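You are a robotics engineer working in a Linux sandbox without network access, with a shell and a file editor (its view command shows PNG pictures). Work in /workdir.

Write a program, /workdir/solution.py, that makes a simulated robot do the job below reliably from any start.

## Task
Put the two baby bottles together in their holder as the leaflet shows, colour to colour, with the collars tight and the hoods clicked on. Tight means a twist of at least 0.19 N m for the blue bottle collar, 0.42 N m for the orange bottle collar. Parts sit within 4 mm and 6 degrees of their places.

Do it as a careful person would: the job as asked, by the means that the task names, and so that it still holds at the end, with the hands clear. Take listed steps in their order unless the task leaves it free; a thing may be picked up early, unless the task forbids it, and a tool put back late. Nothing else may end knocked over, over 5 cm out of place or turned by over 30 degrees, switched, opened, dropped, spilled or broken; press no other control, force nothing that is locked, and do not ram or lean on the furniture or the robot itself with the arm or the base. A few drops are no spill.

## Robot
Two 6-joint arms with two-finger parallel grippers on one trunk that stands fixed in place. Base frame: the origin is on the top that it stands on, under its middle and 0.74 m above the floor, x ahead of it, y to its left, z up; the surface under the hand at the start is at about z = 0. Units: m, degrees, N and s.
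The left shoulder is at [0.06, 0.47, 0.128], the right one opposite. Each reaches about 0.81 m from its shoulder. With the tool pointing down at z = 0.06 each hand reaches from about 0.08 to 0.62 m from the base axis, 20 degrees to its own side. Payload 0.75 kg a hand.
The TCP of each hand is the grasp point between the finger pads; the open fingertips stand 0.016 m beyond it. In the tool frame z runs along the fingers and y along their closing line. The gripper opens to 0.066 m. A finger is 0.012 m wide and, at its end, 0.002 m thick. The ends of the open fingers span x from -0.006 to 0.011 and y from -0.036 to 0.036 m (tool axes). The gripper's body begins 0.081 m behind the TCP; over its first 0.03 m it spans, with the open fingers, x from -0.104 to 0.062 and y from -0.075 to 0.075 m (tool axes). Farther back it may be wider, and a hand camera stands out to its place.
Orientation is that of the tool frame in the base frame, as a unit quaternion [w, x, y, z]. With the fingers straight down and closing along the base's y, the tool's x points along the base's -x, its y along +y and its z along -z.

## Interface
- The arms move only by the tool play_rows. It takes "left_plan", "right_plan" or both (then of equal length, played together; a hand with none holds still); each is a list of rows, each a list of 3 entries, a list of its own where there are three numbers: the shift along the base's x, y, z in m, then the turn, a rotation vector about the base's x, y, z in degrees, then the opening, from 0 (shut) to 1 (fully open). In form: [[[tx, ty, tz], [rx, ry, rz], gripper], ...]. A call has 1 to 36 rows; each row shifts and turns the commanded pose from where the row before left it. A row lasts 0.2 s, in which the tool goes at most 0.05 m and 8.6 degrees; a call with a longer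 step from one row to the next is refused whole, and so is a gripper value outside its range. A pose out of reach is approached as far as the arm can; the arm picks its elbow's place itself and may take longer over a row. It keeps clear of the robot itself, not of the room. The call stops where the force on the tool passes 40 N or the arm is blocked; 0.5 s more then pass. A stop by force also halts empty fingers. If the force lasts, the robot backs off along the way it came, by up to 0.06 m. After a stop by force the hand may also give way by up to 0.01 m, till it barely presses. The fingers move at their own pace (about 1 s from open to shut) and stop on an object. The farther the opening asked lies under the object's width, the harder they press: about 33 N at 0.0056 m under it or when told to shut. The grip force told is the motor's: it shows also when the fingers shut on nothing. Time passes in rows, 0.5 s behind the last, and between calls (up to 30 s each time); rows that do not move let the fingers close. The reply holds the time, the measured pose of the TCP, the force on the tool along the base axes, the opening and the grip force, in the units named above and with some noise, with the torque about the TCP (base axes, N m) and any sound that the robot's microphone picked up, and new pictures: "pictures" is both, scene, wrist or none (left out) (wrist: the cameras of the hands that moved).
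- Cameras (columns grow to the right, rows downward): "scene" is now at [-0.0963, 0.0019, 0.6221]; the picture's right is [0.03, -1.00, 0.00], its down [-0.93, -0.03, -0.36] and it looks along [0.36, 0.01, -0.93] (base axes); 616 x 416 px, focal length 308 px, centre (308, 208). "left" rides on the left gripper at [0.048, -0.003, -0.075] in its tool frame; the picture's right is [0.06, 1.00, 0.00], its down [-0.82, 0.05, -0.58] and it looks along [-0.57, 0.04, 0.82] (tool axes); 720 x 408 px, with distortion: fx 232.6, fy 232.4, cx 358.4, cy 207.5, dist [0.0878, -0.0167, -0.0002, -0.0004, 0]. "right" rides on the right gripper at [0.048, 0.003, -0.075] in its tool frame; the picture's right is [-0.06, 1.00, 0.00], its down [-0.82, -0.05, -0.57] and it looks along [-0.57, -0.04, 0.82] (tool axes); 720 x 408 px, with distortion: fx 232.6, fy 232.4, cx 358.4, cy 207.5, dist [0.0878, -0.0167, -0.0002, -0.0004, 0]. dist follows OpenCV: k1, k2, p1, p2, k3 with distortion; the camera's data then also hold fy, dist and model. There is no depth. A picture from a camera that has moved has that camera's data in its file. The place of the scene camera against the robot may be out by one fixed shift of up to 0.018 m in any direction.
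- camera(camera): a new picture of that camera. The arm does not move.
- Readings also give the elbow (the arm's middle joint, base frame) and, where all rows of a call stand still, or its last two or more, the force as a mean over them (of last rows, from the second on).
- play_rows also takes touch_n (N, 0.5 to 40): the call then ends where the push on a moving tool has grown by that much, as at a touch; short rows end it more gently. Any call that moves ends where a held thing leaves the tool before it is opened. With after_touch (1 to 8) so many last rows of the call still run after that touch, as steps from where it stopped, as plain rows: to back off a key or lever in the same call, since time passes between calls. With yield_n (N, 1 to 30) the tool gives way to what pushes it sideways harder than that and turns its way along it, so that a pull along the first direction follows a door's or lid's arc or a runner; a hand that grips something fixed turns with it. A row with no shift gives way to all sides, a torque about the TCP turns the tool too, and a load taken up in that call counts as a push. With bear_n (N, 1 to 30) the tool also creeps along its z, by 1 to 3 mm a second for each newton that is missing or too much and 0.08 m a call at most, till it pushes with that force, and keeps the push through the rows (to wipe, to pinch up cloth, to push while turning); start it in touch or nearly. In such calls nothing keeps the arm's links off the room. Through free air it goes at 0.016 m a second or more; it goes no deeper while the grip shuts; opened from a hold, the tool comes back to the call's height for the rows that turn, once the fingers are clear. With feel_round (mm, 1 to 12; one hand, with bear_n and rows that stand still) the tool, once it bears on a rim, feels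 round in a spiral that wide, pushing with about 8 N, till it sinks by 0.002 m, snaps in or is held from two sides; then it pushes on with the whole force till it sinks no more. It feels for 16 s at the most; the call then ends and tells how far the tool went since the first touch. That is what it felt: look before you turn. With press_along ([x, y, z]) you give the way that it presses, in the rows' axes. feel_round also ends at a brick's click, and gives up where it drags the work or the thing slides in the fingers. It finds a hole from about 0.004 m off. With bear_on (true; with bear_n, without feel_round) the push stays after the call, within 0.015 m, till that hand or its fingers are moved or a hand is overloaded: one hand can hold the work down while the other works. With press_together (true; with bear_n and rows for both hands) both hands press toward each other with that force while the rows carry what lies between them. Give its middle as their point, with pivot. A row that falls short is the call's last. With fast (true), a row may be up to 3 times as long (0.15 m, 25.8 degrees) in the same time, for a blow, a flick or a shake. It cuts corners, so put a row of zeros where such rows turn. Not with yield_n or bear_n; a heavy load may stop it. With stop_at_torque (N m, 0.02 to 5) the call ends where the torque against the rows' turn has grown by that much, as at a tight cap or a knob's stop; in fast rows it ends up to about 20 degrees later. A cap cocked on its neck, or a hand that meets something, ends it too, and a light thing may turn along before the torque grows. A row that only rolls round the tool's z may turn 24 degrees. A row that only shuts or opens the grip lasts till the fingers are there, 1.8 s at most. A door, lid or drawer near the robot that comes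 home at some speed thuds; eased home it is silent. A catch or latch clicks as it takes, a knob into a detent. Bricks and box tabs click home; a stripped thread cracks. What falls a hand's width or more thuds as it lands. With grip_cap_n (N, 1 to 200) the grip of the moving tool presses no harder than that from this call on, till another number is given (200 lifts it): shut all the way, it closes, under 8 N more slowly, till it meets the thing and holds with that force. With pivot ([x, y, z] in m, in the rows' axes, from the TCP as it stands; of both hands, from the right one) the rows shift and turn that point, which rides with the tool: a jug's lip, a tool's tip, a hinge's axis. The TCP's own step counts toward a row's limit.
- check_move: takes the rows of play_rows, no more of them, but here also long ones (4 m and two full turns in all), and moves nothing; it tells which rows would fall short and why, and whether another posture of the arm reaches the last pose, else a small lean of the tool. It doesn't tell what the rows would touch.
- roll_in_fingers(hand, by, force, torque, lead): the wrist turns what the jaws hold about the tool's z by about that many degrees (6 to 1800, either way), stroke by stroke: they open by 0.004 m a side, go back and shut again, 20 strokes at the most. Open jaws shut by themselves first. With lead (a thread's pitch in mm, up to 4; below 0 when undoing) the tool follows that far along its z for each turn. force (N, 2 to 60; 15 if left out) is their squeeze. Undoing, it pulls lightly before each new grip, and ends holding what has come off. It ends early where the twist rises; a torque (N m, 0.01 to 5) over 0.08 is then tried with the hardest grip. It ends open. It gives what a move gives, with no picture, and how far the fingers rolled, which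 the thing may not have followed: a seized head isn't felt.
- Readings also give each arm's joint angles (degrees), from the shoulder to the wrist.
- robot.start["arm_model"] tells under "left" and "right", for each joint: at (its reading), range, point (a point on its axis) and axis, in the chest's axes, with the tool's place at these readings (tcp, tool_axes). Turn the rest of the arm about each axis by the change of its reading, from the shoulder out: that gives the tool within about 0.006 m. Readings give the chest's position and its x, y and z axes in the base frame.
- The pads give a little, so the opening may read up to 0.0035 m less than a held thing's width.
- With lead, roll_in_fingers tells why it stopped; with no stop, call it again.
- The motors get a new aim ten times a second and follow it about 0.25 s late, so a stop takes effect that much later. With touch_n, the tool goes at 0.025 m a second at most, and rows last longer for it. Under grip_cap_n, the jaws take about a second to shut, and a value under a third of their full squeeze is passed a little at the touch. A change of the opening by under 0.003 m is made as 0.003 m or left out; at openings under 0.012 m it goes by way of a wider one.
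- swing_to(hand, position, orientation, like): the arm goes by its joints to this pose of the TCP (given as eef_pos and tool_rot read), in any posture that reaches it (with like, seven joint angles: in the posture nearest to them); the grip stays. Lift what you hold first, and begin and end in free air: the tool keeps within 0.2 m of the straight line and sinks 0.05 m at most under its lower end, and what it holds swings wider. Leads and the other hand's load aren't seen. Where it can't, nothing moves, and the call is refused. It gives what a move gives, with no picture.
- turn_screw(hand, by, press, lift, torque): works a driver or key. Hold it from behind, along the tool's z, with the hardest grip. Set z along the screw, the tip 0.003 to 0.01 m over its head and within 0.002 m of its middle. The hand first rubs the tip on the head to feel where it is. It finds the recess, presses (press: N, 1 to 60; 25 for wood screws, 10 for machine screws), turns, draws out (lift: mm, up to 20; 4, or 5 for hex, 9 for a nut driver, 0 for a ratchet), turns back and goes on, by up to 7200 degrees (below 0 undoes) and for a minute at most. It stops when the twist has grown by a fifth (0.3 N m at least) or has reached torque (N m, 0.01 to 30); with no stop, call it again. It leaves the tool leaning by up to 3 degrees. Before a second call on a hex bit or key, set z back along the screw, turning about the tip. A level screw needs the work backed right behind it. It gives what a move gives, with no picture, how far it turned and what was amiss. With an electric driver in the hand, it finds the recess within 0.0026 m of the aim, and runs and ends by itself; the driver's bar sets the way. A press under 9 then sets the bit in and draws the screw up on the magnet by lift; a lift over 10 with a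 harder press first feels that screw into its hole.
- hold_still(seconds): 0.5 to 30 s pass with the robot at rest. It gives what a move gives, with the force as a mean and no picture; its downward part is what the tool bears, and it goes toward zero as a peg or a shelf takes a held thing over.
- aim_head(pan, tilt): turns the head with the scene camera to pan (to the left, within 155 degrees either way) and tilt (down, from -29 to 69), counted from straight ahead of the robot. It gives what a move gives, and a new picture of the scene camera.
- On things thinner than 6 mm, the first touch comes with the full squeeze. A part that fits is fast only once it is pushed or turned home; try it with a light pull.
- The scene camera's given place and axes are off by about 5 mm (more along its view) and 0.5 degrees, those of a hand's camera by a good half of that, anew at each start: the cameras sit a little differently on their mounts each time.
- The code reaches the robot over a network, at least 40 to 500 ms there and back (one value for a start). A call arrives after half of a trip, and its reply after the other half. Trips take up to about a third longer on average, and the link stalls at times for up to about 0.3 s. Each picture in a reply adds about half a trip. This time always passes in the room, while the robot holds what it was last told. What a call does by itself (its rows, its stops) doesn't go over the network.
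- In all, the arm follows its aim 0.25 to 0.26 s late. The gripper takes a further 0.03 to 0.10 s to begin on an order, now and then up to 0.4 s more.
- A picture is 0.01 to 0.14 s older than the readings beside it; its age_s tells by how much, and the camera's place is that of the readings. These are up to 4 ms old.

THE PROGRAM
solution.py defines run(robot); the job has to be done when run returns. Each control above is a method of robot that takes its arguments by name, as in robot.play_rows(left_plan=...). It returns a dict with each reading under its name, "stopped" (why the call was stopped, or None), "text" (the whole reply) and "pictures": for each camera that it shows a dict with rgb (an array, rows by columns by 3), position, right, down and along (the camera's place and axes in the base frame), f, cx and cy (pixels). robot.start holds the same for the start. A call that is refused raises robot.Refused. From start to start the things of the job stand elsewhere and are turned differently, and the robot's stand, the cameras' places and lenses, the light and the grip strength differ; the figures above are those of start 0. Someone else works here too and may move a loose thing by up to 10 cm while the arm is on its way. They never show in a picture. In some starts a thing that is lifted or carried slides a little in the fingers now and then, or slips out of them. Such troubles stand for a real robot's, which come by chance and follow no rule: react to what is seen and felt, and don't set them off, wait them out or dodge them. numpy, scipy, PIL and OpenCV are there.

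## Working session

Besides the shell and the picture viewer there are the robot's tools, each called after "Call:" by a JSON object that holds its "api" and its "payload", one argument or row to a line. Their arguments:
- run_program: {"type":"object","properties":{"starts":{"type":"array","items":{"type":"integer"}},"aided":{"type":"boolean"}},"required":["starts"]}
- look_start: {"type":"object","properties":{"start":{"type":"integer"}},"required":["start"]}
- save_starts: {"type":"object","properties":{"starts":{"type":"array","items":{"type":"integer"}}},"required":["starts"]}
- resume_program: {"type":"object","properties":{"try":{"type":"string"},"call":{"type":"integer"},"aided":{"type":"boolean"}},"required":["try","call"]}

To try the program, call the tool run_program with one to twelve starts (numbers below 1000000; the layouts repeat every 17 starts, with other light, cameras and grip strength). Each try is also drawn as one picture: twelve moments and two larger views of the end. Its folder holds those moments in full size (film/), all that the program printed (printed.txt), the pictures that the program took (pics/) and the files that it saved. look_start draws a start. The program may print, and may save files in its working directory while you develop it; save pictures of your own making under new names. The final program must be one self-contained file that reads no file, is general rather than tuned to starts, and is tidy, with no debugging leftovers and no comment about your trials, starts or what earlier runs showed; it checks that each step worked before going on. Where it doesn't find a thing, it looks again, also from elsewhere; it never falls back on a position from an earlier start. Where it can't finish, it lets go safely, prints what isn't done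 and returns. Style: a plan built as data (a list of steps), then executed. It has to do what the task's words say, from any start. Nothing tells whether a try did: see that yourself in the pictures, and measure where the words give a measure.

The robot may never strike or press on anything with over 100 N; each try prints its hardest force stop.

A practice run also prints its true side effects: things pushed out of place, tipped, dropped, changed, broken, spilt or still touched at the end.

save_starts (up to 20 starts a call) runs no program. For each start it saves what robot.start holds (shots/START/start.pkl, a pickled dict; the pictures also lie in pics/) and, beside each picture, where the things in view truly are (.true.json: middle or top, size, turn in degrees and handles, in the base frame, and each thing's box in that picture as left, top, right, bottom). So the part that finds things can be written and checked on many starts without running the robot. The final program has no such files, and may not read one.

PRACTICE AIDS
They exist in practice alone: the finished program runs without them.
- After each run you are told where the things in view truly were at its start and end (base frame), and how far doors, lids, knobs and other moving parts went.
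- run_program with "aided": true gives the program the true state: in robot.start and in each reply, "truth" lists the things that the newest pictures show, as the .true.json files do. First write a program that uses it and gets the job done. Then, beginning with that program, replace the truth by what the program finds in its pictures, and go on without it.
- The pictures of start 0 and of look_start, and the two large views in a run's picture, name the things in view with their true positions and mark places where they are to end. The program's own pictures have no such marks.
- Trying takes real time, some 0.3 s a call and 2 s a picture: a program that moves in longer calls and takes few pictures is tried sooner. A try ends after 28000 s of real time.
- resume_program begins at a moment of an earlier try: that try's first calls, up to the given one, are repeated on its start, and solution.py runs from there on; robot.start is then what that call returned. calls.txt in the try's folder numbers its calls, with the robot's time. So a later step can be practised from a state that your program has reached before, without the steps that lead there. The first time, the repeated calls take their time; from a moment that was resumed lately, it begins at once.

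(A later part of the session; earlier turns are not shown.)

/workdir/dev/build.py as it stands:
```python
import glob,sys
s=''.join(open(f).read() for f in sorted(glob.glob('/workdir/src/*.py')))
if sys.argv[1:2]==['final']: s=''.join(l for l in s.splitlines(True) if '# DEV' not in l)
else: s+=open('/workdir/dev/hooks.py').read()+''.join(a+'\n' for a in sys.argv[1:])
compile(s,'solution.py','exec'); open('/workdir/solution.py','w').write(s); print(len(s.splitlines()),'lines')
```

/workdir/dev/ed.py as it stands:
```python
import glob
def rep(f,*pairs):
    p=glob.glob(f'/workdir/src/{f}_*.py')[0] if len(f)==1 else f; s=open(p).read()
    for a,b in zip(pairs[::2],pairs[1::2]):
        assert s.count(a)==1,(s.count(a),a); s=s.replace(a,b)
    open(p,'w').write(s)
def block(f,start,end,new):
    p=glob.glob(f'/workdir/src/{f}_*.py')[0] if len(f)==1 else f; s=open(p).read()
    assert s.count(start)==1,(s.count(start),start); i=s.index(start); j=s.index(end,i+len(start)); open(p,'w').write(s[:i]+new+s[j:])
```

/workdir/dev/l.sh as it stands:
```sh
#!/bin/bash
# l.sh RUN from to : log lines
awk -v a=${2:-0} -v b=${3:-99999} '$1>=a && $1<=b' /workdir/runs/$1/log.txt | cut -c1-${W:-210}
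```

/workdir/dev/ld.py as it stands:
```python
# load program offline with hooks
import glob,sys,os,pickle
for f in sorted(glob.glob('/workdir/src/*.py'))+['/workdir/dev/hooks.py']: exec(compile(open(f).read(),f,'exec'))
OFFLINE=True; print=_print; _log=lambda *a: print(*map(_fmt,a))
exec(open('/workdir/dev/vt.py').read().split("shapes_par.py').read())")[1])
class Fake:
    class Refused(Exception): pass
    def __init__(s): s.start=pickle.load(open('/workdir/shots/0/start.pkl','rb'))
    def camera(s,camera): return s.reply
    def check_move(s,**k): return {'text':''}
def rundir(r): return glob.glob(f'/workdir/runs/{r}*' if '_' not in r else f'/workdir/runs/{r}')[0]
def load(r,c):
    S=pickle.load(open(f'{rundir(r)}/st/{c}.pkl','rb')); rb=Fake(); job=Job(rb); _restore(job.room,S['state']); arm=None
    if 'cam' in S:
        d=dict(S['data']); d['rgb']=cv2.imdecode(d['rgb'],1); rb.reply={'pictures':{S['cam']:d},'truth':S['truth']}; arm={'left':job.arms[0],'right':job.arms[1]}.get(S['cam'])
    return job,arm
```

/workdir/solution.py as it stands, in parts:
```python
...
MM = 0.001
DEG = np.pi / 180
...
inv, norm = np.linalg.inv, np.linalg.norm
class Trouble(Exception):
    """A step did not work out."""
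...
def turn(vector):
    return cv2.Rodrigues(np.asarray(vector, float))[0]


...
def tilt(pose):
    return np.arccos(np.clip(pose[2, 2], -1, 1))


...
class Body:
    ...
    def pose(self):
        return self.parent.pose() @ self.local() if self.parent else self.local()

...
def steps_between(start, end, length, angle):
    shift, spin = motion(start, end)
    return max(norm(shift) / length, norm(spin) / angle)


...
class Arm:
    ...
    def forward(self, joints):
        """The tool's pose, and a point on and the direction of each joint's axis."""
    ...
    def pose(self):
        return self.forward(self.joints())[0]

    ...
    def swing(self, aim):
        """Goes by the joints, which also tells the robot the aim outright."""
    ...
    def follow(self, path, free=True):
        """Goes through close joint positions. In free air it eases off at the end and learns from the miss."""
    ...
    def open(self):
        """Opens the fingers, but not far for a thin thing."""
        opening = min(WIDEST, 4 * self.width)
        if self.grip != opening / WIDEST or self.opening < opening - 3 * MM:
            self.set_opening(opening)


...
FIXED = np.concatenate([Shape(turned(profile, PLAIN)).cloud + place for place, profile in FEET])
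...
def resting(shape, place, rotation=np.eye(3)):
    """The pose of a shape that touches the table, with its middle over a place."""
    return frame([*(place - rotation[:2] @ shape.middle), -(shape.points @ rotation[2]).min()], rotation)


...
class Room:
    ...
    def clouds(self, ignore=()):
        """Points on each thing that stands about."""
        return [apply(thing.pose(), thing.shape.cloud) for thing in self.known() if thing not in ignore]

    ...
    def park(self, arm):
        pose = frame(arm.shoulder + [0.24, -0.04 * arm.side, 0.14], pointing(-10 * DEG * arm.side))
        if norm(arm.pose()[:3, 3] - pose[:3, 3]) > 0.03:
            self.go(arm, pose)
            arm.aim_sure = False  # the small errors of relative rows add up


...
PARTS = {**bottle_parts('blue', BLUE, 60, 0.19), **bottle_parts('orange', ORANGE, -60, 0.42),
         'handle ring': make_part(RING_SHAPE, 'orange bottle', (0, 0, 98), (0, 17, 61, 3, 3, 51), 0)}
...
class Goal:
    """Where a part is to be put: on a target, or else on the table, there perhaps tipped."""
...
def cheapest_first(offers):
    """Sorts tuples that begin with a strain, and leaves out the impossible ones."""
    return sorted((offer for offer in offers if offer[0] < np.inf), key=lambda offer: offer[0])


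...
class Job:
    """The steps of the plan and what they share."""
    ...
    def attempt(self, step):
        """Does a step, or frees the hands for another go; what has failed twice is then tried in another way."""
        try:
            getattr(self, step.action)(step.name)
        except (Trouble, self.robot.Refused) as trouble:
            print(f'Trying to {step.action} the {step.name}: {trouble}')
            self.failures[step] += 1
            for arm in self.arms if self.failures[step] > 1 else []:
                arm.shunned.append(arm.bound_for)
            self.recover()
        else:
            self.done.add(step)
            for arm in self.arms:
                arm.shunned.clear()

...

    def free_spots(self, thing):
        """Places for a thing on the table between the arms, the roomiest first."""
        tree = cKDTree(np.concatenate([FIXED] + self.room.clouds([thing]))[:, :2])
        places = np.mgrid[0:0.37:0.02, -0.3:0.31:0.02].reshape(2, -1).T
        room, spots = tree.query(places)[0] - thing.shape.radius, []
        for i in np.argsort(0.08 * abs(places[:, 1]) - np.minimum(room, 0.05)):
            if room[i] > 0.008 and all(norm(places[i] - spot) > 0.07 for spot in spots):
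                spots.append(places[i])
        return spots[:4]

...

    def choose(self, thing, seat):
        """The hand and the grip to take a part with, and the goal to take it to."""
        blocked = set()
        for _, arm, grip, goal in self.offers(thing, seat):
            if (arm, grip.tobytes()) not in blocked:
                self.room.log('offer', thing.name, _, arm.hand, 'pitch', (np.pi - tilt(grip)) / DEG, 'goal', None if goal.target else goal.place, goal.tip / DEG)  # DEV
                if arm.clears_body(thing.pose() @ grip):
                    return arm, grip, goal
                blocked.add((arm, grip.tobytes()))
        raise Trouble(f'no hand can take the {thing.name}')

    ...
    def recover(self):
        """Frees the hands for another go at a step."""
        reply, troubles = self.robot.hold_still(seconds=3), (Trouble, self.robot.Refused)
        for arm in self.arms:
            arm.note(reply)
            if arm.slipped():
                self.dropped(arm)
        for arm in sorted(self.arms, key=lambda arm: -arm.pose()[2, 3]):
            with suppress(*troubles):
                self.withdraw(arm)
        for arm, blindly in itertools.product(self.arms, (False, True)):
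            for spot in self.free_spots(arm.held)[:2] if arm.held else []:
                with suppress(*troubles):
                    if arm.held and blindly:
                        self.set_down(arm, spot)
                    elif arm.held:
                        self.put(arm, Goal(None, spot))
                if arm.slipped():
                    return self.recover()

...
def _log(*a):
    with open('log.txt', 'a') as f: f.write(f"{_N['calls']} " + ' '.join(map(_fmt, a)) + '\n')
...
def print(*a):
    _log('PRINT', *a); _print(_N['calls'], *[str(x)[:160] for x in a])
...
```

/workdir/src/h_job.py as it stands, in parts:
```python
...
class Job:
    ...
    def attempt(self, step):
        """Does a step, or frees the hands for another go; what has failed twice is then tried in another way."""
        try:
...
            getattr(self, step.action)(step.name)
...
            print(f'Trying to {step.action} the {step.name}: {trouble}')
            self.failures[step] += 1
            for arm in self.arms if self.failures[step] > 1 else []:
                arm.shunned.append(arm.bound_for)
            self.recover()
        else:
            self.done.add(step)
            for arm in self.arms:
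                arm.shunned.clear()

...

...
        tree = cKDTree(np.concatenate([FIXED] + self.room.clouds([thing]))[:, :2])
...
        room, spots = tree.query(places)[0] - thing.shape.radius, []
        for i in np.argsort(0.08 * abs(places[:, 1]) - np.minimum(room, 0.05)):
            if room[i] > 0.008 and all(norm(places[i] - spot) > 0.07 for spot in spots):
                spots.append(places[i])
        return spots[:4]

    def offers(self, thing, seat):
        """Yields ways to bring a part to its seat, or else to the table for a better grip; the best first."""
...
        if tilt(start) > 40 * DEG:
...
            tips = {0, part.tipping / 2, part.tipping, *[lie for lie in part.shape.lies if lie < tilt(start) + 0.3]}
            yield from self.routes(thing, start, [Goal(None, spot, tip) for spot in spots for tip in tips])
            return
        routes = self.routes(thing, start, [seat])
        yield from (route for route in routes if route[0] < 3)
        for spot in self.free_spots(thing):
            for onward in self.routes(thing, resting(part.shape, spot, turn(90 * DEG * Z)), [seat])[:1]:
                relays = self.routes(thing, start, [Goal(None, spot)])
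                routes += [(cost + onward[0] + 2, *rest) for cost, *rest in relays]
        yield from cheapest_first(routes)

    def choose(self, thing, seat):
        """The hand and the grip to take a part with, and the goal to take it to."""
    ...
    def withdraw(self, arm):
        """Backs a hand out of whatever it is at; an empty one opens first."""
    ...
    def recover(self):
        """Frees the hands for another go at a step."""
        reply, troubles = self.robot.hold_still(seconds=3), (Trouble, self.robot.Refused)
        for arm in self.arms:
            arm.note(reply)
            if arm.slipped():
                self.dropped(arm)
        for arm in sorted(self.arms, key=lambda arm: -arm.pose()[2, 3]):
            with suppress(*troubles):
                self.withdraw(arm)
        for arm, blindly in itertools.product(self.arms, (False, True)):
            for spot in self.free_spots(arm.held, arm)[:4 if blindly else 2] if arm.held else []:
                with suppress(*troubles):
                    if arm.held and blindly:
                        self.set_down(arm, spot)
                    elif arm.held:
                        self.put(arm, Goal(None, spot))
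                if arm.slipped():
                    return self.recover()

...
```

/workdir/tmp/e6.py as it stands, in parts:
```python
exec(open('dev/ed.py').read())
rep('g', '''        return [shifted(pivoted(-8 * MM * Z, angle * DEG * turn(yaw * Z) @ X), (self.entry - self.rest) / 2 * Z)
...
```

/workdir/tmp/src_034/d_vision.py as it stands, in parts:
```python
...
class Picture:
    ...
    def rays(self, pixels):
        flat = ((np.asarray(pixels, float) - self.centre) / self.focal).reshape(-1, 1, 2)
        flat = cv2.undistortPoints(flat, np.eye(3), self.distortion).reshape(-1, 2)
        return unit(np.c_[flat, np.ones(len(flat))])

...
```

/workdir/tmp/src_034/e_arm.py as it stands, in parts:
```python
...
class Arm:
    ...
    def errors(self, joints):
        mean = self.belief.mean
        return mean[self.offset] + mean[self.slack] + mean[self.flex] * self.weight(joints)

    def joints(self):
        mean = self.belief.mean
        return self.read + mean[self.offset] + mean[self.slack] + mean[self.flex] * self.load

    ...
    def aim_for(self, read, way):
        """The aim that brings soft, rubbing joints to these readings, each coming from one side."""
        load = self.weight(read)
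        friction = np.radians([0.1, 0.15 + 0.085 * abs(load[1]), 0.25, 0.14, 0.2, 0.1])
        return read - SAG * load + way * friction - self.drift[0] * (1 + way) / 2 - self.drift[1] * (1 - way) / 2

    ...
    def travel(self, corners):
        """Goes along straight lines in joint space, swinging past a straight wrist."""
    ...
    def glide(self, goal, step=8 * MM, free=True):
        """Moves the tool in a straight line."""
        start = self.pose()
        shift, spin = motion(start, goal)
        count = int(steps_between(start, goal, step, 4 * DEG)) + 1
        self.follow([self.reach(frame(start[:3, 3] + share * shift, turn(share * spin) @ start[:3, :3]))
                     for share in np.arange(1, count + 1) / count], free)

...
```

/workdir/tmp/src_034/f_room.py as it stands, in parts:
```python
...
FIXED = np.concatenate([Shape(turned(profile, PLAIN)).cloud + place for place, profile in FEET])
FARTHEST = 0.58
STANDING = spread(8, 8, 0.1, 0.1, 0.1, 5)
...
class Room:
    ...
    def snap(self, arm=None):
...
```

```bash
cd /workdir && export OMP_NUM_THREADS=1 OPENBLAS_NUM_THREADS=1 && cat > tmp/e1.py <<'E'
exec(open('dev/ed.py').read())
block('h','    def free_spots(self, thing):','    def choose(self','''    def free_spots(self, thing, arm=None):
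        """Places for a thing on the table, the roomiest first: near an arm, or else between the two."""
        tree = cKDTree(np.concatenate([FIXED] + self.room.clouds([thing]))[:, :2])
        places = np.mgrid[0:0.37:0.02, -0.5:0.51:0.02].reshape(2, -1).T
        places = places[abs(norm(places - arm.shoulder[:2], axis=1) - 0.37) < 0.16 if arm else abs(places[:, 1]) < 0.31]
        room, spots = tree.query(places)[0] - thing.shape.radius, []
        for i in np.argsort(0.08 * abs(places[:, 1]) - np.minimum(room, 0.05)):
            if room[i] > 0.008 and all(norm(places[i] - spot) > 0.07 for spot in spots):
                spots.append(places[i])
        return spots[:4]

    def offers(self, thing, seat):
        """Yields ways to bring a part to its seat, or else to the table for a better grip; the best first."""
        part, start = PARTS[thing.name], thing.pose()
        if tilt(start) > 40 * DEG:
            spots = [spot for arm in self.arms for spot in self.free_spots(thing, arm)[:3]]
            tips = {0, part.tipping / 2, part.tipping, *[lie for lie in part.shape.lies if lie < tilt(start) + 0.3]}
            yield from self.routes(thing, start, [Goal(None, spot, tip) for spot in spots for tip in tips])
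            return
        routes = self.routes(thing, start, [seat])
        yield from (route for route in routes if route[0] < 3)
        for spot in self.free_spots(thing):
            for onward in self.routes(thing, resting(part.shape, spot, turn(90 * DEG * Z)), [seat])[:1]:
                relays = self.routes(thing, start, [Goal(None, spot)])
                routes += [(cost + onward[0] + 2, *rest) for cost, *rest in relays]
        yield from cheapest_first(routes)

''')
rep('h','''        try:
            getattr(self, step.action)(step.name)
        except (Trouble, self.robot.Refused) as trouble:
''','''        try:
            if any(arm.held for arm in self.arms):
                raise Trouble('a hand is not free')
            getattr(self, step.action)(step.name)
        except Exception as trouble:
            if not isinstance(trouble, (Trouble, self.robot.Refused)): print('CRASH'); _log(traceback.format_exc())  # DEV
''','self.free_spots(arm.held)[:2] if arm.held else []','self.free_spots(arm.held, arm)[:4 if blindly else 2] if arm.held else []')
E
python3 tmp/e1.py && cat > tmp/t1.py <<'E'
exec(open('dev/ld.py').read())
job,arm=load('034_start30',138)
ring=job.things['handle ring']
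for a in [None]+job.arms: print('spots',job.free_spots(ring,a))
import pickle
for n in (30,31,32,33,35,36,28,29): print(n,int(round(pickle.load(open(f'shots/{n}/start.pkl','rb'))['left_eef_pos'][0]*1e4)))
E
python3 tmp/t1.py; grep -n "^COCK\|^DROPS\|^TRIES" solution.py | cut -c1-400
```

```text
spots [array([ 0.28, -0.08]), array([ 0.3 , -0.16]), array([ 0.02, -0.16]), array([ 0.36, -0.2 ])]
spots [array([0.  , 0.26]), array([0.3, 0. ]), array([0.08, 0.26]), array([0.36, 0.44])]
spots [array([ 0.28, -0.08]), array([ 0.3 , -0.16]), array([ 0.02, -0.16]), array([ 0.36, -0.2 ])]
30 3548
31 3366
32 3699
33 4045
35 2884
36 3283
28 2867
29 3258
1215:COCKED = spread(3, 3, 3, 5, 5, 5)
1902:TRIES = {'survey': 3, 'fit': 8, 'screw': 4, 'align': 3, 'tighten': 3, 'click': 3, 'review': 2}
1996:DROPS = {}
2007:COCK = {}
2044:COCK={3548: {'handle ring': (0, 5), 'orange hood': (0, -5)}, 2751: {'handle ring': (2, -5), 'blue hood': (4, 4), 'blue collar': (6, 0)}}
```

```bash
cd /workdir && export OMP_NUM_THREADS=1 OPENBLAS_NUM_THREADS=1 && cat > tmp/t1.py <<'E'
exec(open('dev/ld.py').read())
job,arm=load('034_start30',141)
p=job.room.snap(); C=p.camera.pose()
for u,v in [(55,850),(300,917),(600,995)]:
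    r=C[:3,:3]@p.rays(np.array([u/1.3,(v-541)/1.3]))[0]; print(C[:3,3]-r*C[2,3]/r[2])
E
python3 tmp/t1.py
```

```text
[-0.07  0.69  0.  ]
[-0.07  0.21  0.  ]
[-0.06 -0.28  0.  ]
```

```bash
cd /workdir && export OMP_NUM_THREADS=1 OPENBLAS_NUM_THREADS=1 && cat > tmp/e1.py <<'E'
exec(open('dev/ed.py').read())
rep('h',"room, spots = tree.query(places)[0] - thing.shape.radius, []","room, spots = np.minimum(tree.query(places)[0], places[:, 0] - NEAREST) - thing.shape.radius, []",
"""        reply, troubles = self.robot.hold_still(seconds=3), (Trouble, self.robot.Refused)
""","""        reply = self.robot.hold_still(seconds=3)
""","""            with suppress(*troubles):
                self.withdraw(arm)""","""            with suppress(Exception):
                self.withdraw(arm)""","""                with suppress(*troubles):
                    if arm.held and""","""                with suppress(Exception):
                    if arm.held and""")
rep('f',"FARTHEST = 0.58","NEAREST, FARTHEST = -0.06, 0.58")
E
python3 tmp/e1.py && python3 dev/build.py "COCK={3548:{'handle ring':(0,5),'orange hood':(0,-5)},2884:{'handle ring':(0,-5),'orange collar':(0,6)}}" "DROPS={3283:{'handle ring':('take',0.06,0),'blue hood':('aside',0,0)},4045:{'blue bottle':('aside',0,0),'orange teat':('aside',0,0),'orange collar':('aside',0,0)}}"
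```

```text
2050 lines
```

Call:
{"api": "run_program", "payload": {
  "starts": [30,35,36,33],
  "aided": true
}}

```text
start 30: the program ran to its end; ended at 1400 s after 599 calls; force stops 0; side effects: none; picture: runs/035_start30/film.png
truly, at the start (base frame, m): bottle holder middle [0.188, 0.126, 0.015], turned -101.0 degrees; blue baby bottle middle [0.282, 0.323, 0.058], turned 164.0 degrees; bottle teat middle [0.251, 0.477, 0.021], turned -114.0 degrees; orange baby bottle middle [0.267, -0.058, 0.058], turned -155.0 degrees; bottle teat middle [0.306, 0.134, 0.021], turned 98.0 degrees; orange handle ring middle [0.342, -0.216, 0.025], turned 3.0 degrees; blue bottle collar middle [0.164, -0.179, 0.009], turned 27.0 degrees; blue bottle hood middle [0.172, 0.328, 0.022], turned 149.0 degrees; orange bottle collar middle [0.043, 0.133, 0.009], turned 94.0 degrees; orange bottle hood middle [0.156, -0.308, 0.022], turned -149.0 degrees; mug middle [0.53, 0.62, 0.048], turned -50.0 degrees; leaflet middle [0.47, 0.151, 0.133], turned -85.0 degrees
truly, at the end (base frame, m): bottle holder middle [0.188, 0.125, 0.015], turned -101.0 degrees; blue baby bottle middle [0.2, 0.184, 0.064], turned 44.0 degrees; orange baby bottle middle [0.176, 0.067, 0.064], turned -139.0 degrees; orange handle ring middle [0.177, 0.066, 0.085], turned 80.0 degrees; blue bottle collar middle [0.2, 0.184, 0.119], turned -47.0 degrees; blue bottle hood middle [0.2, 0.184, 0.143], turned 123.0 degrees; orange bottle collar middle [0.176, 0.067, 0.118], turned 112.0 degrees; orange bottle hood middle [0.176, 0.067, 0.143], turned -25.0 degrees; leaflet middle [0.47, 0.151, 0.133], turned -85.0 degrees; mug middle [0.53, 0.62, 0.048], turned -50.0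 degrees
117 Trying to fit the handle ring: the handle ring is not where it was
534 Trying to fit the orange hood: the orange hood is not where it was
599 Both bottles are put together.
599 pics 139 real 1787 cpu 123

start 35: the program ran to its end; ended at 1412 s after 624 calls; force stops 0; side effects: none; picture: runs/035_start35/film.png
truly, at the start (base frame, m): bottle holder middle [0.188, -0.098, 0.015], turned -89.0 degrees; blue baby bottle middle [0.07, 0.126, 0.058], turned 123.0 degrees; bottle teat middle [0.064, 0.237, 0.021], turned -154.0 degrees; orange baby bottle middle [0.309, -0.204, 0.058], turned -161.0 degrees; bottle teat middle [0.075, -0.242, 0.021], turned -31.0 degrees; orange handle ring middle [0.246, -0.494, 0.025], turned 132.0 degrees; blue bottle collar middle [0.119, -0.329, 0.009], turned -84.0 degrees; blue bottle hood middle [0.208, 0.282, 0.022], turned 79.0 degrees; orange bottle collar middle [0.296, 0.14, 0.009], turned -34.0 degrees; orange bottle hood middle [0.333, -0.29, 0.022], turned -177.0 degrees; leaflet middle [0.487, -0.166, 0.133], turned -92.0 degrees
truly, at the end (base frame, m): bottle holder middle [0.188, -0.098, 0.015], turned -89.0 degrees; blue baby bottle middle [0.186, -0.037, 0.064], turned 67.0 degrees; orange baby bottle middle [0.189, -0.156, 0.064], turned -144.0 degrees; bottle teat middle [0.189, -0.157, 0.137], turned -50.0 degrees; orange handle ring middle [0.189, -0.157, 0.085], turned -89.0 degrees; blue bottle collar middle [0.186, -0.037, 0.119], turned -171.0 degrees; blue bottle hood middle [0.186, -0.037, 0.143], turned 65.0 degrees; orange bottle collar middle [0.189, -0.156, 0.118], turned -117.0 degrees; orange bottle hood middle [0.189, -0.156, 0.143], turned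 -152.0 degrees; mug middle [0.53, 0.42, 0.048], turned -50.0 degrees; leaflet middle [0.487, -0.166, 0.133], turned -92.0 degrees
112 Trying to fit the handle ring: the handle ring is not where it was
304 Trying to fit the orange collar: the orange collar does not sit right
624 Both bottles are put together.
624 pics 147 real 1810 cpu 144

start 36: the program ran to its end; ended at 1736 s after 781 calls; force stops 0; side effects: none; picture: runs/035_start36/film.png
truly, at the start (base frame, m): bottle holder middle [0.158, 0.047, 0.015], turned 99.0 degrees; blue baby bottle middle [0.024, 0.12, 0.058], turned 76.0 degrees; bottle teat middle [0.276, 0.097, 0.021], turned -133.0 degrees; orange baby bottle middle [0.041, -0.168, 0.058], turned 0.0 degrees; bottle teat middle [0.238, -0.211, 0.021], turned -121.0 degrees; orange handle ring middle [0.43, -0.283, 0.025], turned 179.0 degrees; blue bottle collar middle [-0.007, -0.322, 0.009], turned -41.0 degrees; blue bottle hood middle [0.212, 0.222, 0.022], turned -106.0 degrees; orange bottle collar middle [0.272, 0.332, 0.009], turned 72.0 degrees; orange bottle hood middle [0.123, -0.337, 0.022], turned -132.0 degrees; leaflet middle [0.461, 0.058, 0.133], turned -93.0 degrees
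truly, at the end (base frame, m): bottle holder middle [0.158, 0.047, 0.015], turned 98.0 degrees; blue baby bottle middle [0.15, 0.106, 0.064], turned 7.0 degrees; orange baby bottle middle [0.167, -0.013, 0.064], turned -8.0 degrees; orange handle ring middle [0.167, -0.012, 0.085], turned -82.0 degrees; blue bottle collar middle [0.15, 0.106, 0.119], turned 72.0 degrees; blue bottle hood middle [0.15, 0.106, 0.143], turned -174.0 degrees; orange bottle collar middle [0.167, -0.013, 0.118], turned 18.0 degrees; orange bottle hood middle [0.167, -0.013, 0.143], turned -48.0 degrees; mug middle [0.53, 0.52, 0.048], turned -50.0 degrees; leaflet middle [0.461, 0.058, 0.133], turned -93.0 degrees
105 Trying to fit the handle ring: dev drop
516 Trying to fit the blue hood: dev drop
545 Trying to fit the blue hood: it found no way there; nothing moved
574 Trying to fit the blue hood: the blue hood is not where it was
781 Both bottles are put together.
781 pics 164 real 2070 cpu 162

start 33: the program ran to its end; ended at 1216 s after 530 calls; force stops 0; side effects: bb orange collar is still touched; picture: runs/035_start33/film.png
truly, at the start (base frame, m): bottle holder middle [0.25, 0.058, 0.015], turned 58.0 degrees; blue baby bottle middle [0.055, 0.118, 0.058], turned -68.0 degrees; bottle teat middle [0.045, 0.315, 0.021], turned 16.0 degrees; orange baby bottle middle [0.034, -0.224, 0.058], turned 55.0 degrees; bottle teat middle [0.286, -0.257, 0.021], turned -8.0 degrees; orange handle ring middle [0.281, -0.14, 0.025], turned -179.0 degrees; blue bottle collar middle [0.204, -0.297, 0.009], turned -22.0 degrees; blue bottle hood middle [0.144, 0.304, 0.022], turned -176.0 degrees; orange bottle collar middle [0.07, 0.201, 0.009], turned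 -71.0 degrees; orange bottle hood middle [0.271, -0.384, 0.022], turned -80.0 degrees; leaflet middle [0.47, -0.055, 0.133], turned -92.0 degrees; mug middle [0.53, 0.52, 0.048], turned -50.0 degrees
truly, at the end (base frame, m): bottle holder middle [0.25, 0.059, 0.015], turned 58.0 degrees; blue baby bottle middle [0.283, 0.11, 0.064], turned -171.0 degrees; bottle teat middle [0.284, 0.11, 0.137], turned -25.0 degrees; orange baby bottle middle [0.218, 0.008, 0.064], turned 23.0 degrees; bottle teat middle [0.219, 0.008, 0.137], turned 108.0 degrees; orange handle ring middle [0.218, 0.009, 0.085], turned -122.0 degrees; blue bottle collar middle [0.283, 0.11, 0.119], turned 99.0 degrees; blue bottle hood middle [0.144, 0.304, 0.022], turned -176.0 degrees; orange bottle collar middle [0.297, 0.439, 0.258], turned -92.0 degrees; orange bottle hood middle [0.271, -0.384, 0.022], turned -80.0 degrees; mug middle [0.53, 0.52, 0.048], turned -50.0 degrees; leaflet middle [0.47, -0.055, 0.133], turned -92.0 degrees
40 Trying to fit the blue bottle: dev drop
226 Trying to fit the orange teat: dev drop
246 Trying to fit the orange teat: the fingers missed the orange teat
430 Trying to fit the orange collar: dev drop
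453 Trying to fit the orange collar: it found no way there; nothing moved
497 Trying to fit the orange collar: it found no way there; nothing moved
503 Trying to fit the orange collar: a hand is not free
508 Trying to fit the orange collar: a hand is not free
513 Trying to fit the orange collar: a hand is not free
518 Trying to fit the orange collar: a hand is not free
523 Trying to fit the orange collar: a hand is not free
530 Not done: fit the orange collar, screw the orange collar, align the handle ring, tighten the blue collar, tighten the orange collar, align the handle ring, fit 
530 pics 100 real 1242 cpu 100
```

```bash
cd /workdir && W=200 dev/l.sh 035_start33 430 510 | grep -v guess; sed -n '450,454p;492,505p' runs/035_start33/calls.txt | cut -c1-250; W=200 dev/l.sh 035_start36 516 580 | grep -v guess
```

```text
430 PRINT Trying to fit the orange collar: dev drop
432 STEP 8 fit orange collar pics 92 t 994.2 cpu 72.02
432 go left [0.3, 0.43, 0.268] allowed 0 corners 2  ends 0.04759 0.1672
434 look scene n=10  
435 go left [0.166, 0.143, 0.094] allowed 0 corners 2  ends 0.1669 0.03779
438 look left n=4 ocoll 0.87 [-3.8, -1.9, -0.6] t179.8/180; hring 0.96 [-4.5, -3.5, -0.7] t0.3/0 yaw-1.0 
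438 examined orange collar 0.8687 [np.float64(179.8)]
438 go left [0.3, 0.43, 0.268] allowed 0 corners 2  ends 0.03776 0.1672
439 offer orange collar 39.91 left pitch 152 goal [0.14, 0.14] 90
440 go left [0.161, 0.09, 0.08] allowed 0 corners 4  ends 0.1664 0.04793
444 look left n=3 ocoll 1.00 [-3.7, -2.2, -0.6] t179.8/180; obott 1.00 [-4.7, -2.8, -0.4] t0.3/0; hold 0.72 [-3.8, -3.6, 0.1] t0.2/0 
445   settle 1 calls [0.163, 0.088, 0.071] miss [-0.9, 0.1, 0.8]
447 look left n=2 ocoll 0.99 [-3.6, -2.2, -0.6] t179.8/180; hold 0.73 [-3.9, -3.5, 0.1] t0.2/0 
448   settle 1 calls [0.174, 0.082, 0.022] miss [0.2, 0.1, -0.7]
449 closed orange collar 0.0493
451 go left [0.137, 0.152, 0.063] allowed 0 corners 4  ends 0.02884 0.03301
453 PRINT Trying to fit the orange collar: it found no way there; nothing moved
455 go left [0.1, 0.08, 0.12] allowed 0 corners 2  ends 0.08536 0.06405
470 STEP 8 fit orange collar pics 96 t 1101 cpu 83.6
470 go left [0.3, 0.43, 0.268] allowed 0 corners 2  ends 0.07215 0.1672
472 look scene n=10  
473 go left [0.1, 0.14, 0.094] allowed 0 corners 2  ends 0.168 0.08067
476 look left n=4 ocoll 0.91 [-4.0, -0.8, -0.6] t179.7/180 
476 examined orange collar 0.91 [np.float64(179.7)]
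476 go left [0.3, 0.43, 0.268] allowed 0 corners 2  ends 0.07753 0.1672
477 offer orange collar 39.59 left pitch 128 goal [0.14, 0.14] 90
478 go left [0.09, 0.104, 0.075] allowed 0 corners 4  ends 0.1667 0.04593
483 look left n=7 ocoll 0.74 [-4.2, -1.1, -0.6] t179.7/180 
486   settle 3 calls [0.091, 0.1, 0.067] miss [0.8, -0.4, -0.8]
488 look left n=6 ocoll 0.75 [-4.2, -1.2, -0.5] t179.8/180; hold 0.82 [-3.7, -3.6, 0.2] t0.1/0; obott 1.00 [-4.4, -3.0, -0.4] t0.3/0 
492   settle 4 calls [0.097, 0.078, 0.021] miss [-0.4, 0.1, -0.3]
493 closed orange collar 0.0485
495 go left [0.137, 0.127, 0.061] allowed 6 corners 4  ends 0.03708 0.02202
497 PRINT Trying to fit the orange collar: it found no way there; nothing moved
499 go left [0.1, 0.08, 0.12] allowed 0 corners 4  ends 0.05731 0.06405
500 go left [0.04, 0.12, 0.12] allowed 0 corners 4  ends 0.05731 0.0367
501 go left [0.14, 0.14, 0.12] allowed 0 corners 4  ends 0.05731 0.06656
502 go left [0.08, 0.18, 0.12] allowed 0 corners 4  ends 0.05731 0.1061
503 STEP 8 fit orange collar pics 100 t 1179 cpu 97.33
503 PRINT Trying to fit the orange collar: a hand is not free
504 go left [0.1, 0.08, 0.12] allowed 0 corners 4  ends 0.05748 0.06405
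505 go left [0.04, 0.12, 0.12] allowed 0 corners 4  ends 0.05748 0.0367
506 go left [0.14, 0.14, 0.12] allowed 0 corners 4  ends 0.05748 0.06656
507 go left [0.08, 0.18, 0.12] allowed 0 corners 4  ends 0.05748 0.1061
508 STEP 8 fit orange collar pics 100 t 1184 cpu 97.78
508 PRINT Trying to fit the orange collar: a hand is not free
509 go left [0.1, 0.08, 0.12] allowed 0 corners 4  ends 0.0576 0.06405
510 go left [0.04, 0.12, 0.12] allowed 0 corners 4  ends 0.0576 0.0367
450 1051.3 s play_rows
451 1051.6 s check_move
452 1057.9 s play_rows
453 1062.0 s hold_still
454 1064.9 s play_rows
492 1166.0 s play_rows
493 1168.9 s play_rows
494 1169.2 s check_move
495 1171.9 s play_rows
496 1175.9 s hold_still
497 1178.8 s play_rows
498 1184.2 s hold_still
499 1189.4 s hold_still
500 1194.6 s hold_still
501 1199.8 s hold_still
502 1205.1 s hold_still
503 1208.0 s swing_to
504 1215.4 s play_rows
516 PRINT Trying to fit the blue hood: dev drop
518 STEP 14 fit blue hood pics 115 t 1152 cpu 99.36
518 go left [0.3, 0.43, 0.268] allowed 0 corners 2  ends 0.04886 0.1672
520 look scene n=10  
521 go left [0.118, 0.383, 0.11] allowed 0 corners 2  ends 0.168 0.0158
524 look left n=3 bhood 0.99 [0.5, 0.3, -0.2] t89.9/90 
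524 examined blue hood 0.9881 [np.float64(89.9)]
524 go left [0.3, 0.43, 0.268] allowed 0 corners 2  ends 0.01576 0.1672
525 offer blue hood 2.952 left pitch 72 goal [0.28, 0.14] 28
526 offer blue hood 3.809 left pitch 88 goal [0.28, 0.14] 28
527 offer blue hood 3.906 left pitch 80 goal [0.02, 0.14] 28
528 offer blue hood 3.981 left pitch 64 goal [0.28, 0.14] 28
529 offer blue hood 5.854 left pitch 72 goal [0.28, 0.14] 14
530 offer blue hood 6.598 left pitch 80 goal [0.28, 0.14] 28
531 offer blue hood 7.107 left pitch 96 goal [0.28, 0.14] 28
532 go left [0.161, 0.322, 0.093] allowed 0 corners 2  ends 0.1669 0.0364
536 look left n=1 bhood 0.97 [0.1, 0.5, -0.2] t89.9/90 
537   settle 1 calls [0.16, 0.323, 0.084] miss [0.4, 0.2, -0.2]
539 look left n=1 bhood 0.87 [-0.3, 0.5, -0.1] t89.8/90 
540   settle 1 calls [0.158, 0.324, 0.033] miss [-0.5, 0.6, -0.1]
541 closed blue hood 0.0466
543 go left [0.276, 0.147, 0.065] allowed 0 corners 4  ends 0.04512 0.03133
545 PRINT Trying to fit the blue hood: it found no way there; nothing moved
547 go left [0.28, 0.06, 0.12] allowed 0 corners 2  ends 0.1184 0.05305
562 STEP 14 fit blue hood pics 119 t 1244 cpu 105.6
562 go left [0.3, 0.43, 0.268] allowed 0 corners 2  ends 0.05431 0.1672
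564 look scene n=10  
565 go left [0.251, 0.117, 0.11] allowed 0 corners 2  ends 0.166 0.02409
568 look left n=4 bcoll 1.00 [-1.0, 0.4, 0.3] t0.0/0; bbott 1.00 [-1.1, 0.4, 0.2] t0.0/0; bhood 0.61 
568 examined blue hood 0.6076 [np.float64(0.0)]
568 go left [0.3, 0.43, 0.268] allowed 0 corners 2  ends 0.02504 0.1672
569 offer blue hood 0.001051 left pitch 0 goal None 0
570 go left [0.284, 0.049, 0.082] allowed 0 corners 2  ends 0.1668 0.02769
573 look left n=3 bhood 0.00 [-3.0, -0.4, -3.0] t0.0/112; hold 0.76 [-1.8, 0.2, 0.2] t0.4/0; obott 1.00 [-1.5, -0.4, -0.2] t0.1/0 
574 look left n=3 bhood 0.00 [-3.0, -0.4, -3.0] t0.0/112; hold 0.74 [-1.7, 0.2, 0.2] t0.4/0; obott 1.00 [-1.5, -0.3, -0.2] t0.1/0 
574 PRINT Trying to fit the blue hood: the blue hood is not where it was
576 STEP 14 fit blue hood pics 123 t 1284 cpu 111.6
576 go left [0.3, 0.43, 0.268] allowed 0 corners 2  ends 0.05145 0.1672
578 look scene n=10 bhood 0.64 
579 go right [0.258, 0.003, 0.112] allowed 0 corners 2  ends 0.1684 0.02732
```

```bash
cd /workdir && export OMP_NUM_THREADS=1 OPENBLAS_NUM_THREADS=1 && cat > tmp/t1.py <<'E'
exec(open('dev/ld.py').read())
job,arm=load('035_start33',447)
for r,rng in (('035_start33',(450,457)),('035_start33',(494,499)),('035_start33',(526,531)),('035_start36',(542,549))):
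    L=pickle.load(open(f'runs/{r}/log.pkl','rb'))
    for c,h,aim,read,pose,rep in L:
        if h=='left' and rng[0]<=c<=rng[1]: print(r,c,np.degrees(read).round(0),np.degrees(aim).round(0),pose[:3,3].round(3),pose[:3,2])
    print()
# all successful crossing swings
import re
n=0
for d in sorted(glob.glob('runs/03[2-5]_*'))+sorted(glob.glob('runs/028_*')):
    try: L=pickle.load(open(d+'/log.pkl','rb'))
    except Exception: continue
    last={}
    for c,h,aim,read,pose,rep in L:
        if h in last and last[h][4]*read[4]<0:
            n+=1
            if rep[h+'_opening']<0.06: print(d,c,h,np.degrees(last[h]).round(0),np.degrees(read).round(0),pose[:3,3].round(3),rep[h+'_opening'])
        last[h]=read
print(n)
E
python3 tmp/t1.py
```

```text
035_start33 450 [  85.    9.  119.  -40.   41. -103.] [  85.    8.  118.  -40.   42. -103.] [0.17 0.08 0.06] [ 0.41 -0.24 -0.88]
035_start33 452 [ 82. -11. 137. -13.  14. -54.] [ 81. -11. 137. -13.  14. -56.] [0.12 0.11 0.1 ] [ 0.14 -0.63 -0.76]
035_start33 454 [ 82. -11. 137. -14.  14. -54.] [ 81. -11. 137. -13.  14. -56.] [0.12 0.11 0.1 ] [ 0.14 -0.63 -0.76]
035_start33 455 [ 82. -17. 131.  -9.  26. -59.] [ 82. -17. 130.  -9.  26. -59.] [0.12 0.11 0.16] [ 0.14 -0.63 -0.76]
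035_start33 456 [85. 10. 98. -4. 72. -2.] [85.  9. 98. -4. 72. -2.] [0.1  0.08 0.12] [-0.01 -0.   -1.  ]
035_start33 457 [ 85.  11. 100.  -4.  70.  -2.] [ 84.  10. 100.  -4.  70.  -2.] [0.1  0.08 0.11] [-0.01 -0.   -1.  ]

035_start33 494 [ 91.   2. 143.  35. -19. -30.] [ 91.   1. 142.  36. -19. -31.] [0.1  0.08 0.06] [ 0.2  -0.76 -0.61]
035_start33 496 [ 91.  -1. 141.  25. -13. -20.] [ 91.  -2. 140.  24. -13. -20.] [0.08 0.07 0.08] [ 0.1  -0.79 -0.6 ]
035_start33 498 [ 91.  -1. 141.  24. -13. -20.] [ 91.  -2. 140.  24. -13. -20.] [0.08 0.07 0.08] [ 0.1  -0.79 -0.6 ]
035_start33 499 [ 91. -10. 137.  92.  -7. -88.] [ 91. -11. 136.  98.  -6. -94.] [0.08 0.07 0.14] [ 0.11 -0.79 -0.6 ]

035_start33 529 [ 74. -12. 130.  72.  15. -71.] [ 74. -13. 129.  72.  15. -71.] [0.13 0.05 0.19] [-0.   -0.86 -0.51]
035_start33 530 [ 10. -21. 103.  -4.  98.  -3.] [ 10. -21. 103.  -4.  98.  -3.] [0.3  0.43 0.27] [ 0.01  0.   -1.  ]

035_start36 542 [  51.  -24.  145.    9.   63. -145.] [  51.  -25.  145.    9.   64. -146.] [0.16 0.32 0.07] [-0.1   0.03 -0.99]
035_start36 544 [ 51. -17. 145.  -1.  15. -57.] [ 51. -18. 145.  -1.  14. -58.] [0.26 0.21 0.09] [ 0.38 -0.46 -0.8 ]
035_start36 546 [ 51. -17. 145.  -1.  15. -57.] [ 51. -18. 145.  -1.  14. -58.] [0.26 0.21 0.09] [ 0.38 -0.46 -0.8 ]
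035_start36 547 [ 51. -24. 139.   2.  28. -61.] [ 51. -25. 138.   2.  28. -60.] [0.26 0.21 0.14] [ 0.38 -0.46 -0.8 ]
035_start36 548 [60. 22. 80.  5. 78.  0.] [60. 21. 79.  5. 78.  1.] [0.28 0.06 0.12] [ 0.  0. -1.]
035_start36 549 [60. 23. 81.  5. 76.  0.] [60. 22. 81.  5. 76.  1.] [0.28 0.06 0.11] [ 0.  0. -1.]

runs/033_start28 122 right [ 78. -13. 140.  -5.  17. -18.] [ 72.  -7. 141.  -8. -10.   4.] [ 0.17 -0.08  0.12] 0.0062
runs/034_start34 618 left [ 80. -16. 141.   0.  12. -12.] [ 77. -25. 157.   3. -13.  -7.] [0.14 0.16 0.12] 0.0467
runs/035_start33 302 right [ 58.   0. 140. -18. -19.  12.] [ 58.   1. 124. -28.  12.  22.] [ 0.32 -0.12  0.1 ] 0.0245
runs/035_start33 529 left [ 91. -10. 137.  91.  -6. -88.] [ 74. -12. 130.  72.  15. -71.] [0.13 0.05 0.19] 0.0485
runs/035_start36 131 right [ 97.  -5. 135.  22.  16.  23.] [103.  -4. 144.  23. -12.  15.] [-0.03 -0.1   0.08] 0.0059
runs/035_start36 629 right [ 86. -24. 141.   3.  17.  -1.] [ 88. -14. 153.   3. -14.   0.] [ 0.06 -0.12  0.09] 0.0466
runs/028_start16 238 right [ 46.  -7. 131.  -2.  43.  -1.] [ 45. -23. 162.  -2. -22.  -1.] [ 0.28 -0.26  0.1 ] 0.0234
runs/028_start16 503 right [ 74. -10. 137.  -7.  12.  29.] [ 75. -11. 150. -11. -16.   7.] [ 0.16 -0.13  0.09] 0.0491
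140
```

```bash
cd /workdir && export OMP_NUM_THREADS=1 OPENBLAS_NUM_THREADS=1 && python3 dev/build.py final && cat >> solution.py <<'E'


def run(robot):
    job = Job(robot); arm = job.arms[0]
    def line(a, b):
        poses = [arm.forward(j)[0] for j in np.linspace(a, b, 7)]
        count = int(6 * max(steps_between(p, q, 22 * MM, 5 * DEG) for p, q in zip(poses, poses[1:]))) + 3
        return [a + s * (b - a) for s in (1 - np.cos(np.linspace(0, np.pi, count))) / 2]
    job.room.park(job.arms[1])
    for A, B in [([50,-35,125,-13,20,-54],[45,-35,130,-11,-20,-30]), ([50,-35,125,0,30,-100],[50,-30,125,3,-18,0]), ([50,-35,125,35,-19,-30],[55,-35,120,-10,40,0]),
                 ([50,-35,125,-40,41,-103],[55,-35,130,20,-25,20]), ([50,-35,125,92,-7,-88],[30,-25,110,0,90,0]), ([50,-35,125,60,18,0],[50,-35,125,-60,-18,0]), ([50,-35,125,0,-20,150],[50,-35,120,0,60,-100])]:
        A, B = np.radians(A), np.radians(B)
        try:
            arm.swing(A); t = robot.hold_still(seconds=0.5)['time_s']; P = line(A, B)
            arm.follow(P)
            print(np.degrees(B), np.degrees(arm.read).round(1), ((arm.forward(arm.read)[0] - arm.forward(B)[0])[:3, 3] / MM).round(1), len(P) * 0.2, robot.hold_still(seconds=0.5)['time_s'] - t, arm.pose()[2, 3])
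        except Exception as e: print('EXC', e, np.degrees(B), np.degrees(arm.read).round(1))
E
```

```text
1903 lines
```

Call:
{"api": "run_program", "payload": {
  "starts": [33],
  "aided": true
}}

```text
start 33: the program ran to its end; ended at 95 s after 33 calls; force stops 0; side effects: none; picture: runs/036_start33/film.png
truly, at the start (base frame, m): bottle holder middle [0.25, 0.058, 0.015], turned 58.0 degrees; blue baby bottle middle [0.055, 0.118, 0.058], turned -68.0 degrees; bottle teat middle [0.045, 0.315, 0.021], turned 16.0 degrees; orange baby bottle middle [0.034, -0.224, 0.058], turned 55.0 degrees; bottle teat middle [0.286, -0.257, 0.021], turned -8.0 degrees; orange handle ring middle [0.281, -0.14, 0.025], turned -179.0 degrees; blue bottle collar middle [0.204, -0.297, 0.009], turned -22.0 degrees; blue bottle hood middle [0.144, 0.304, 0.022], turned -176.0 degrees; orange bottle collar middle [0.07, 0.201, 0.009], turned -71.0 degrees; orange bottle hood middle [0.271, -0.384, 0.022], turned -80.0 degrees; leaflet middle [0.47, -0.055, 0.133], turned -92.0 degrees; mug middle [0.53, 0.52, 0.048], turned -50.0 degrees
truly, at the end (base frame, m): bottle holder middle [0.25, 0.058, 0.015], turned 58.0 degrees; blue baby bottle middle [0.055, 0.118, 0.058], turned -68.0 degrees; bottle teat middle [0.045, 0.315, 0.021], turned 16.0 degrees; orange baby bottle middle [0.034, -0.224, 0.058], turned 55.0 degrees; bottle teat middle [0.286, -0.257, 0.021], turned -8.0 degrees; orange handle ring middle [0.281, -0.14, 0.025], turned -179.0 degrees; blue bottle collar middle [0.204, -0.297, 0.009], turned -22.0 degrees; blue bottle hood middle [0.144, 0.304, 0.022], turned -176.0 degrees; orange bottle collar middle [0.07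, 0.201, 0.009], turned -71.0 degrees; orange bottle hood middle [0.271, -0.384, 0.022], turned -80.0 degrees; leaflet middle [0.47, -0.055, 0.133], turned -92.0 degrees
[ 45. -35. 130. -11. -20. -30.] [ 45.4 -35.  129.5 -10.  -19.8 -31.2] [-0.9 -0.5  4.2] 2.2 5.0 0.4364236597085654
[ 50. -30. 125.   3. -18.   0.] [ 49.9 -29.9 124.7   3.2 -17.8  -0.2] [1.2 0.2 1.6] 5.0 7.800000000000001 0.4378984950239185
[ 55. -35. 120. -10.  40.   0.] [ 55.3 -35.1 120.1 -10.5  40.3   0.4] [-0.8  0.4 -0.8] 3.0 5.899999999999999 0.32060372140616644
[ 55. -35. 130.  20. -25.  20.] [ 54.8 -35.  130.   19.6 -25.4  20.7] [0.4 1.1 1.4] 8.200000000000001 12.0 0.44641979489892536
[ 30. -25. 110.   0.  90.   0.] [ 2.990e+01 -2.470e+01  1.099e+02 -0.000e+00  9.010e+01 -1.000e-01] [ 0.8  0.1 -0.8] 7.0 10.600000000000001 0.25142547921307046
[ 50. -35. 125. -60. -18.   0.] [ 4.970e+01 -3.490e+01  1.251e+02 -6.040e+01 -1.830e+01 -1.000e-01] [ 0.8  0.2 -1.4] 5.6000000000000005 8.299999999999997 0.43735101809004284
[  50.  -35.  120.    0.   60. -100.] [ 50.2 -35.2 120.2  -0.   60.  -99.7] [-1.1  0.3 -0.6] 11.0 14.700000000000003 0.2699122571888174
```

```bash
cd /workdir && export OMP_NUM_THREADS=1 OPENBLAS_NUM_THREADS=1 && cat > tmp/e1.py <<'E'
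exec(open('dev/ed.py').read())
block('e','    def travel(self, corners):','    def glide(','''    def travel(self, corners):
        """Goes along straight lines in joint space; where there is room, it swings past a straight wrist."""
        path = []
        for start, end in zip(corners, corners[1:]):
            poses = [self.forward(joints)[0] for joints in np.linspace(start, end, 7)]
            count = int(6 * max(steps_between(a, b, 22 * MM, 5 * DEG) for a, b in zip(poses, poses[1:]))) + 3
            path += [start + share * (end - start) for share in (1 - np.cos(np.linspace(0, np.pi, count))) / 2]
        for straight, stretch in itertools.groupby(path, lambda joints: abs(joints[4]) < 12 * DEG):
            stretch = list(stretch)
            path = path[len(stretch):]
            if straight and path:
                with suppress(self.robot.Refused):
                    self.swing(self.aim_for(path[0] - self.errors(path[0]), np.zeros(6)))
                    continue
            self.follow(stretch)

''')
E
python3 tmp/e1.py
python3 - <<'E'
import pickle
print({n:int(round(pickle.load(open(f'/workdir/shots/{n}/start.pkl','rb'))['left_eef_pos'][0]*1e4)) for n in range(0,37)})
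E
```

```text
{0: 3538, 1: 3951, 2: 3264, 3: 3239, 4: 3487, 5: 3455, 6: 2882, 7: 3621, 8: 3741, 9: 3646, 10: 3519, 11: 3018, 12: 3353, 13: 3182, 14: 3492, 15: 3306, 16: 3746, 17: 3198, 18: 2878, 19: 3352, 20: 3760, 21: 2904, 22: 3466, 23: 3472, 24: 3738, 25: 3038, 26: 3436, 27: 3681, 28: 2867, 29: 3258, 30: 3548, 31: 3366, 32: 3699, 33: 4045, 34: 2751, 35: 2884, 36: 3283}
```

```bash
cd /workdir && grep -n "where there is room" src/e_arm.py && python3 dev/build.py "DROPS={3283:{'blue hood':('aside',0,0)},4045:{'orange collar':('aside',0,0)},3198:{'orange bottle':('take',0.05,0),'orange hood':('aside',0,0)},2878:{'blue collar':('take',0.06,20),'blue teat':('aside',0,0)},3760:{'handle ring':('aside',0,0),'blue collar':('aside',0,0)},2904:{'orange bottle':('aside',0,0),'orange collar':('over',0,0)},3466:{'handle ring':('over',0,0),'blue hood':('over',0,0)},3472:{'blue bottle':('over',0,0),'orange teat':('take',0.08,0),'orange hood':('take',0.08,10)}}"
```

```text
218:        """Goes along straight lines in joint space; where there is room, it swings past a straight wrist."""
2046 lines
```

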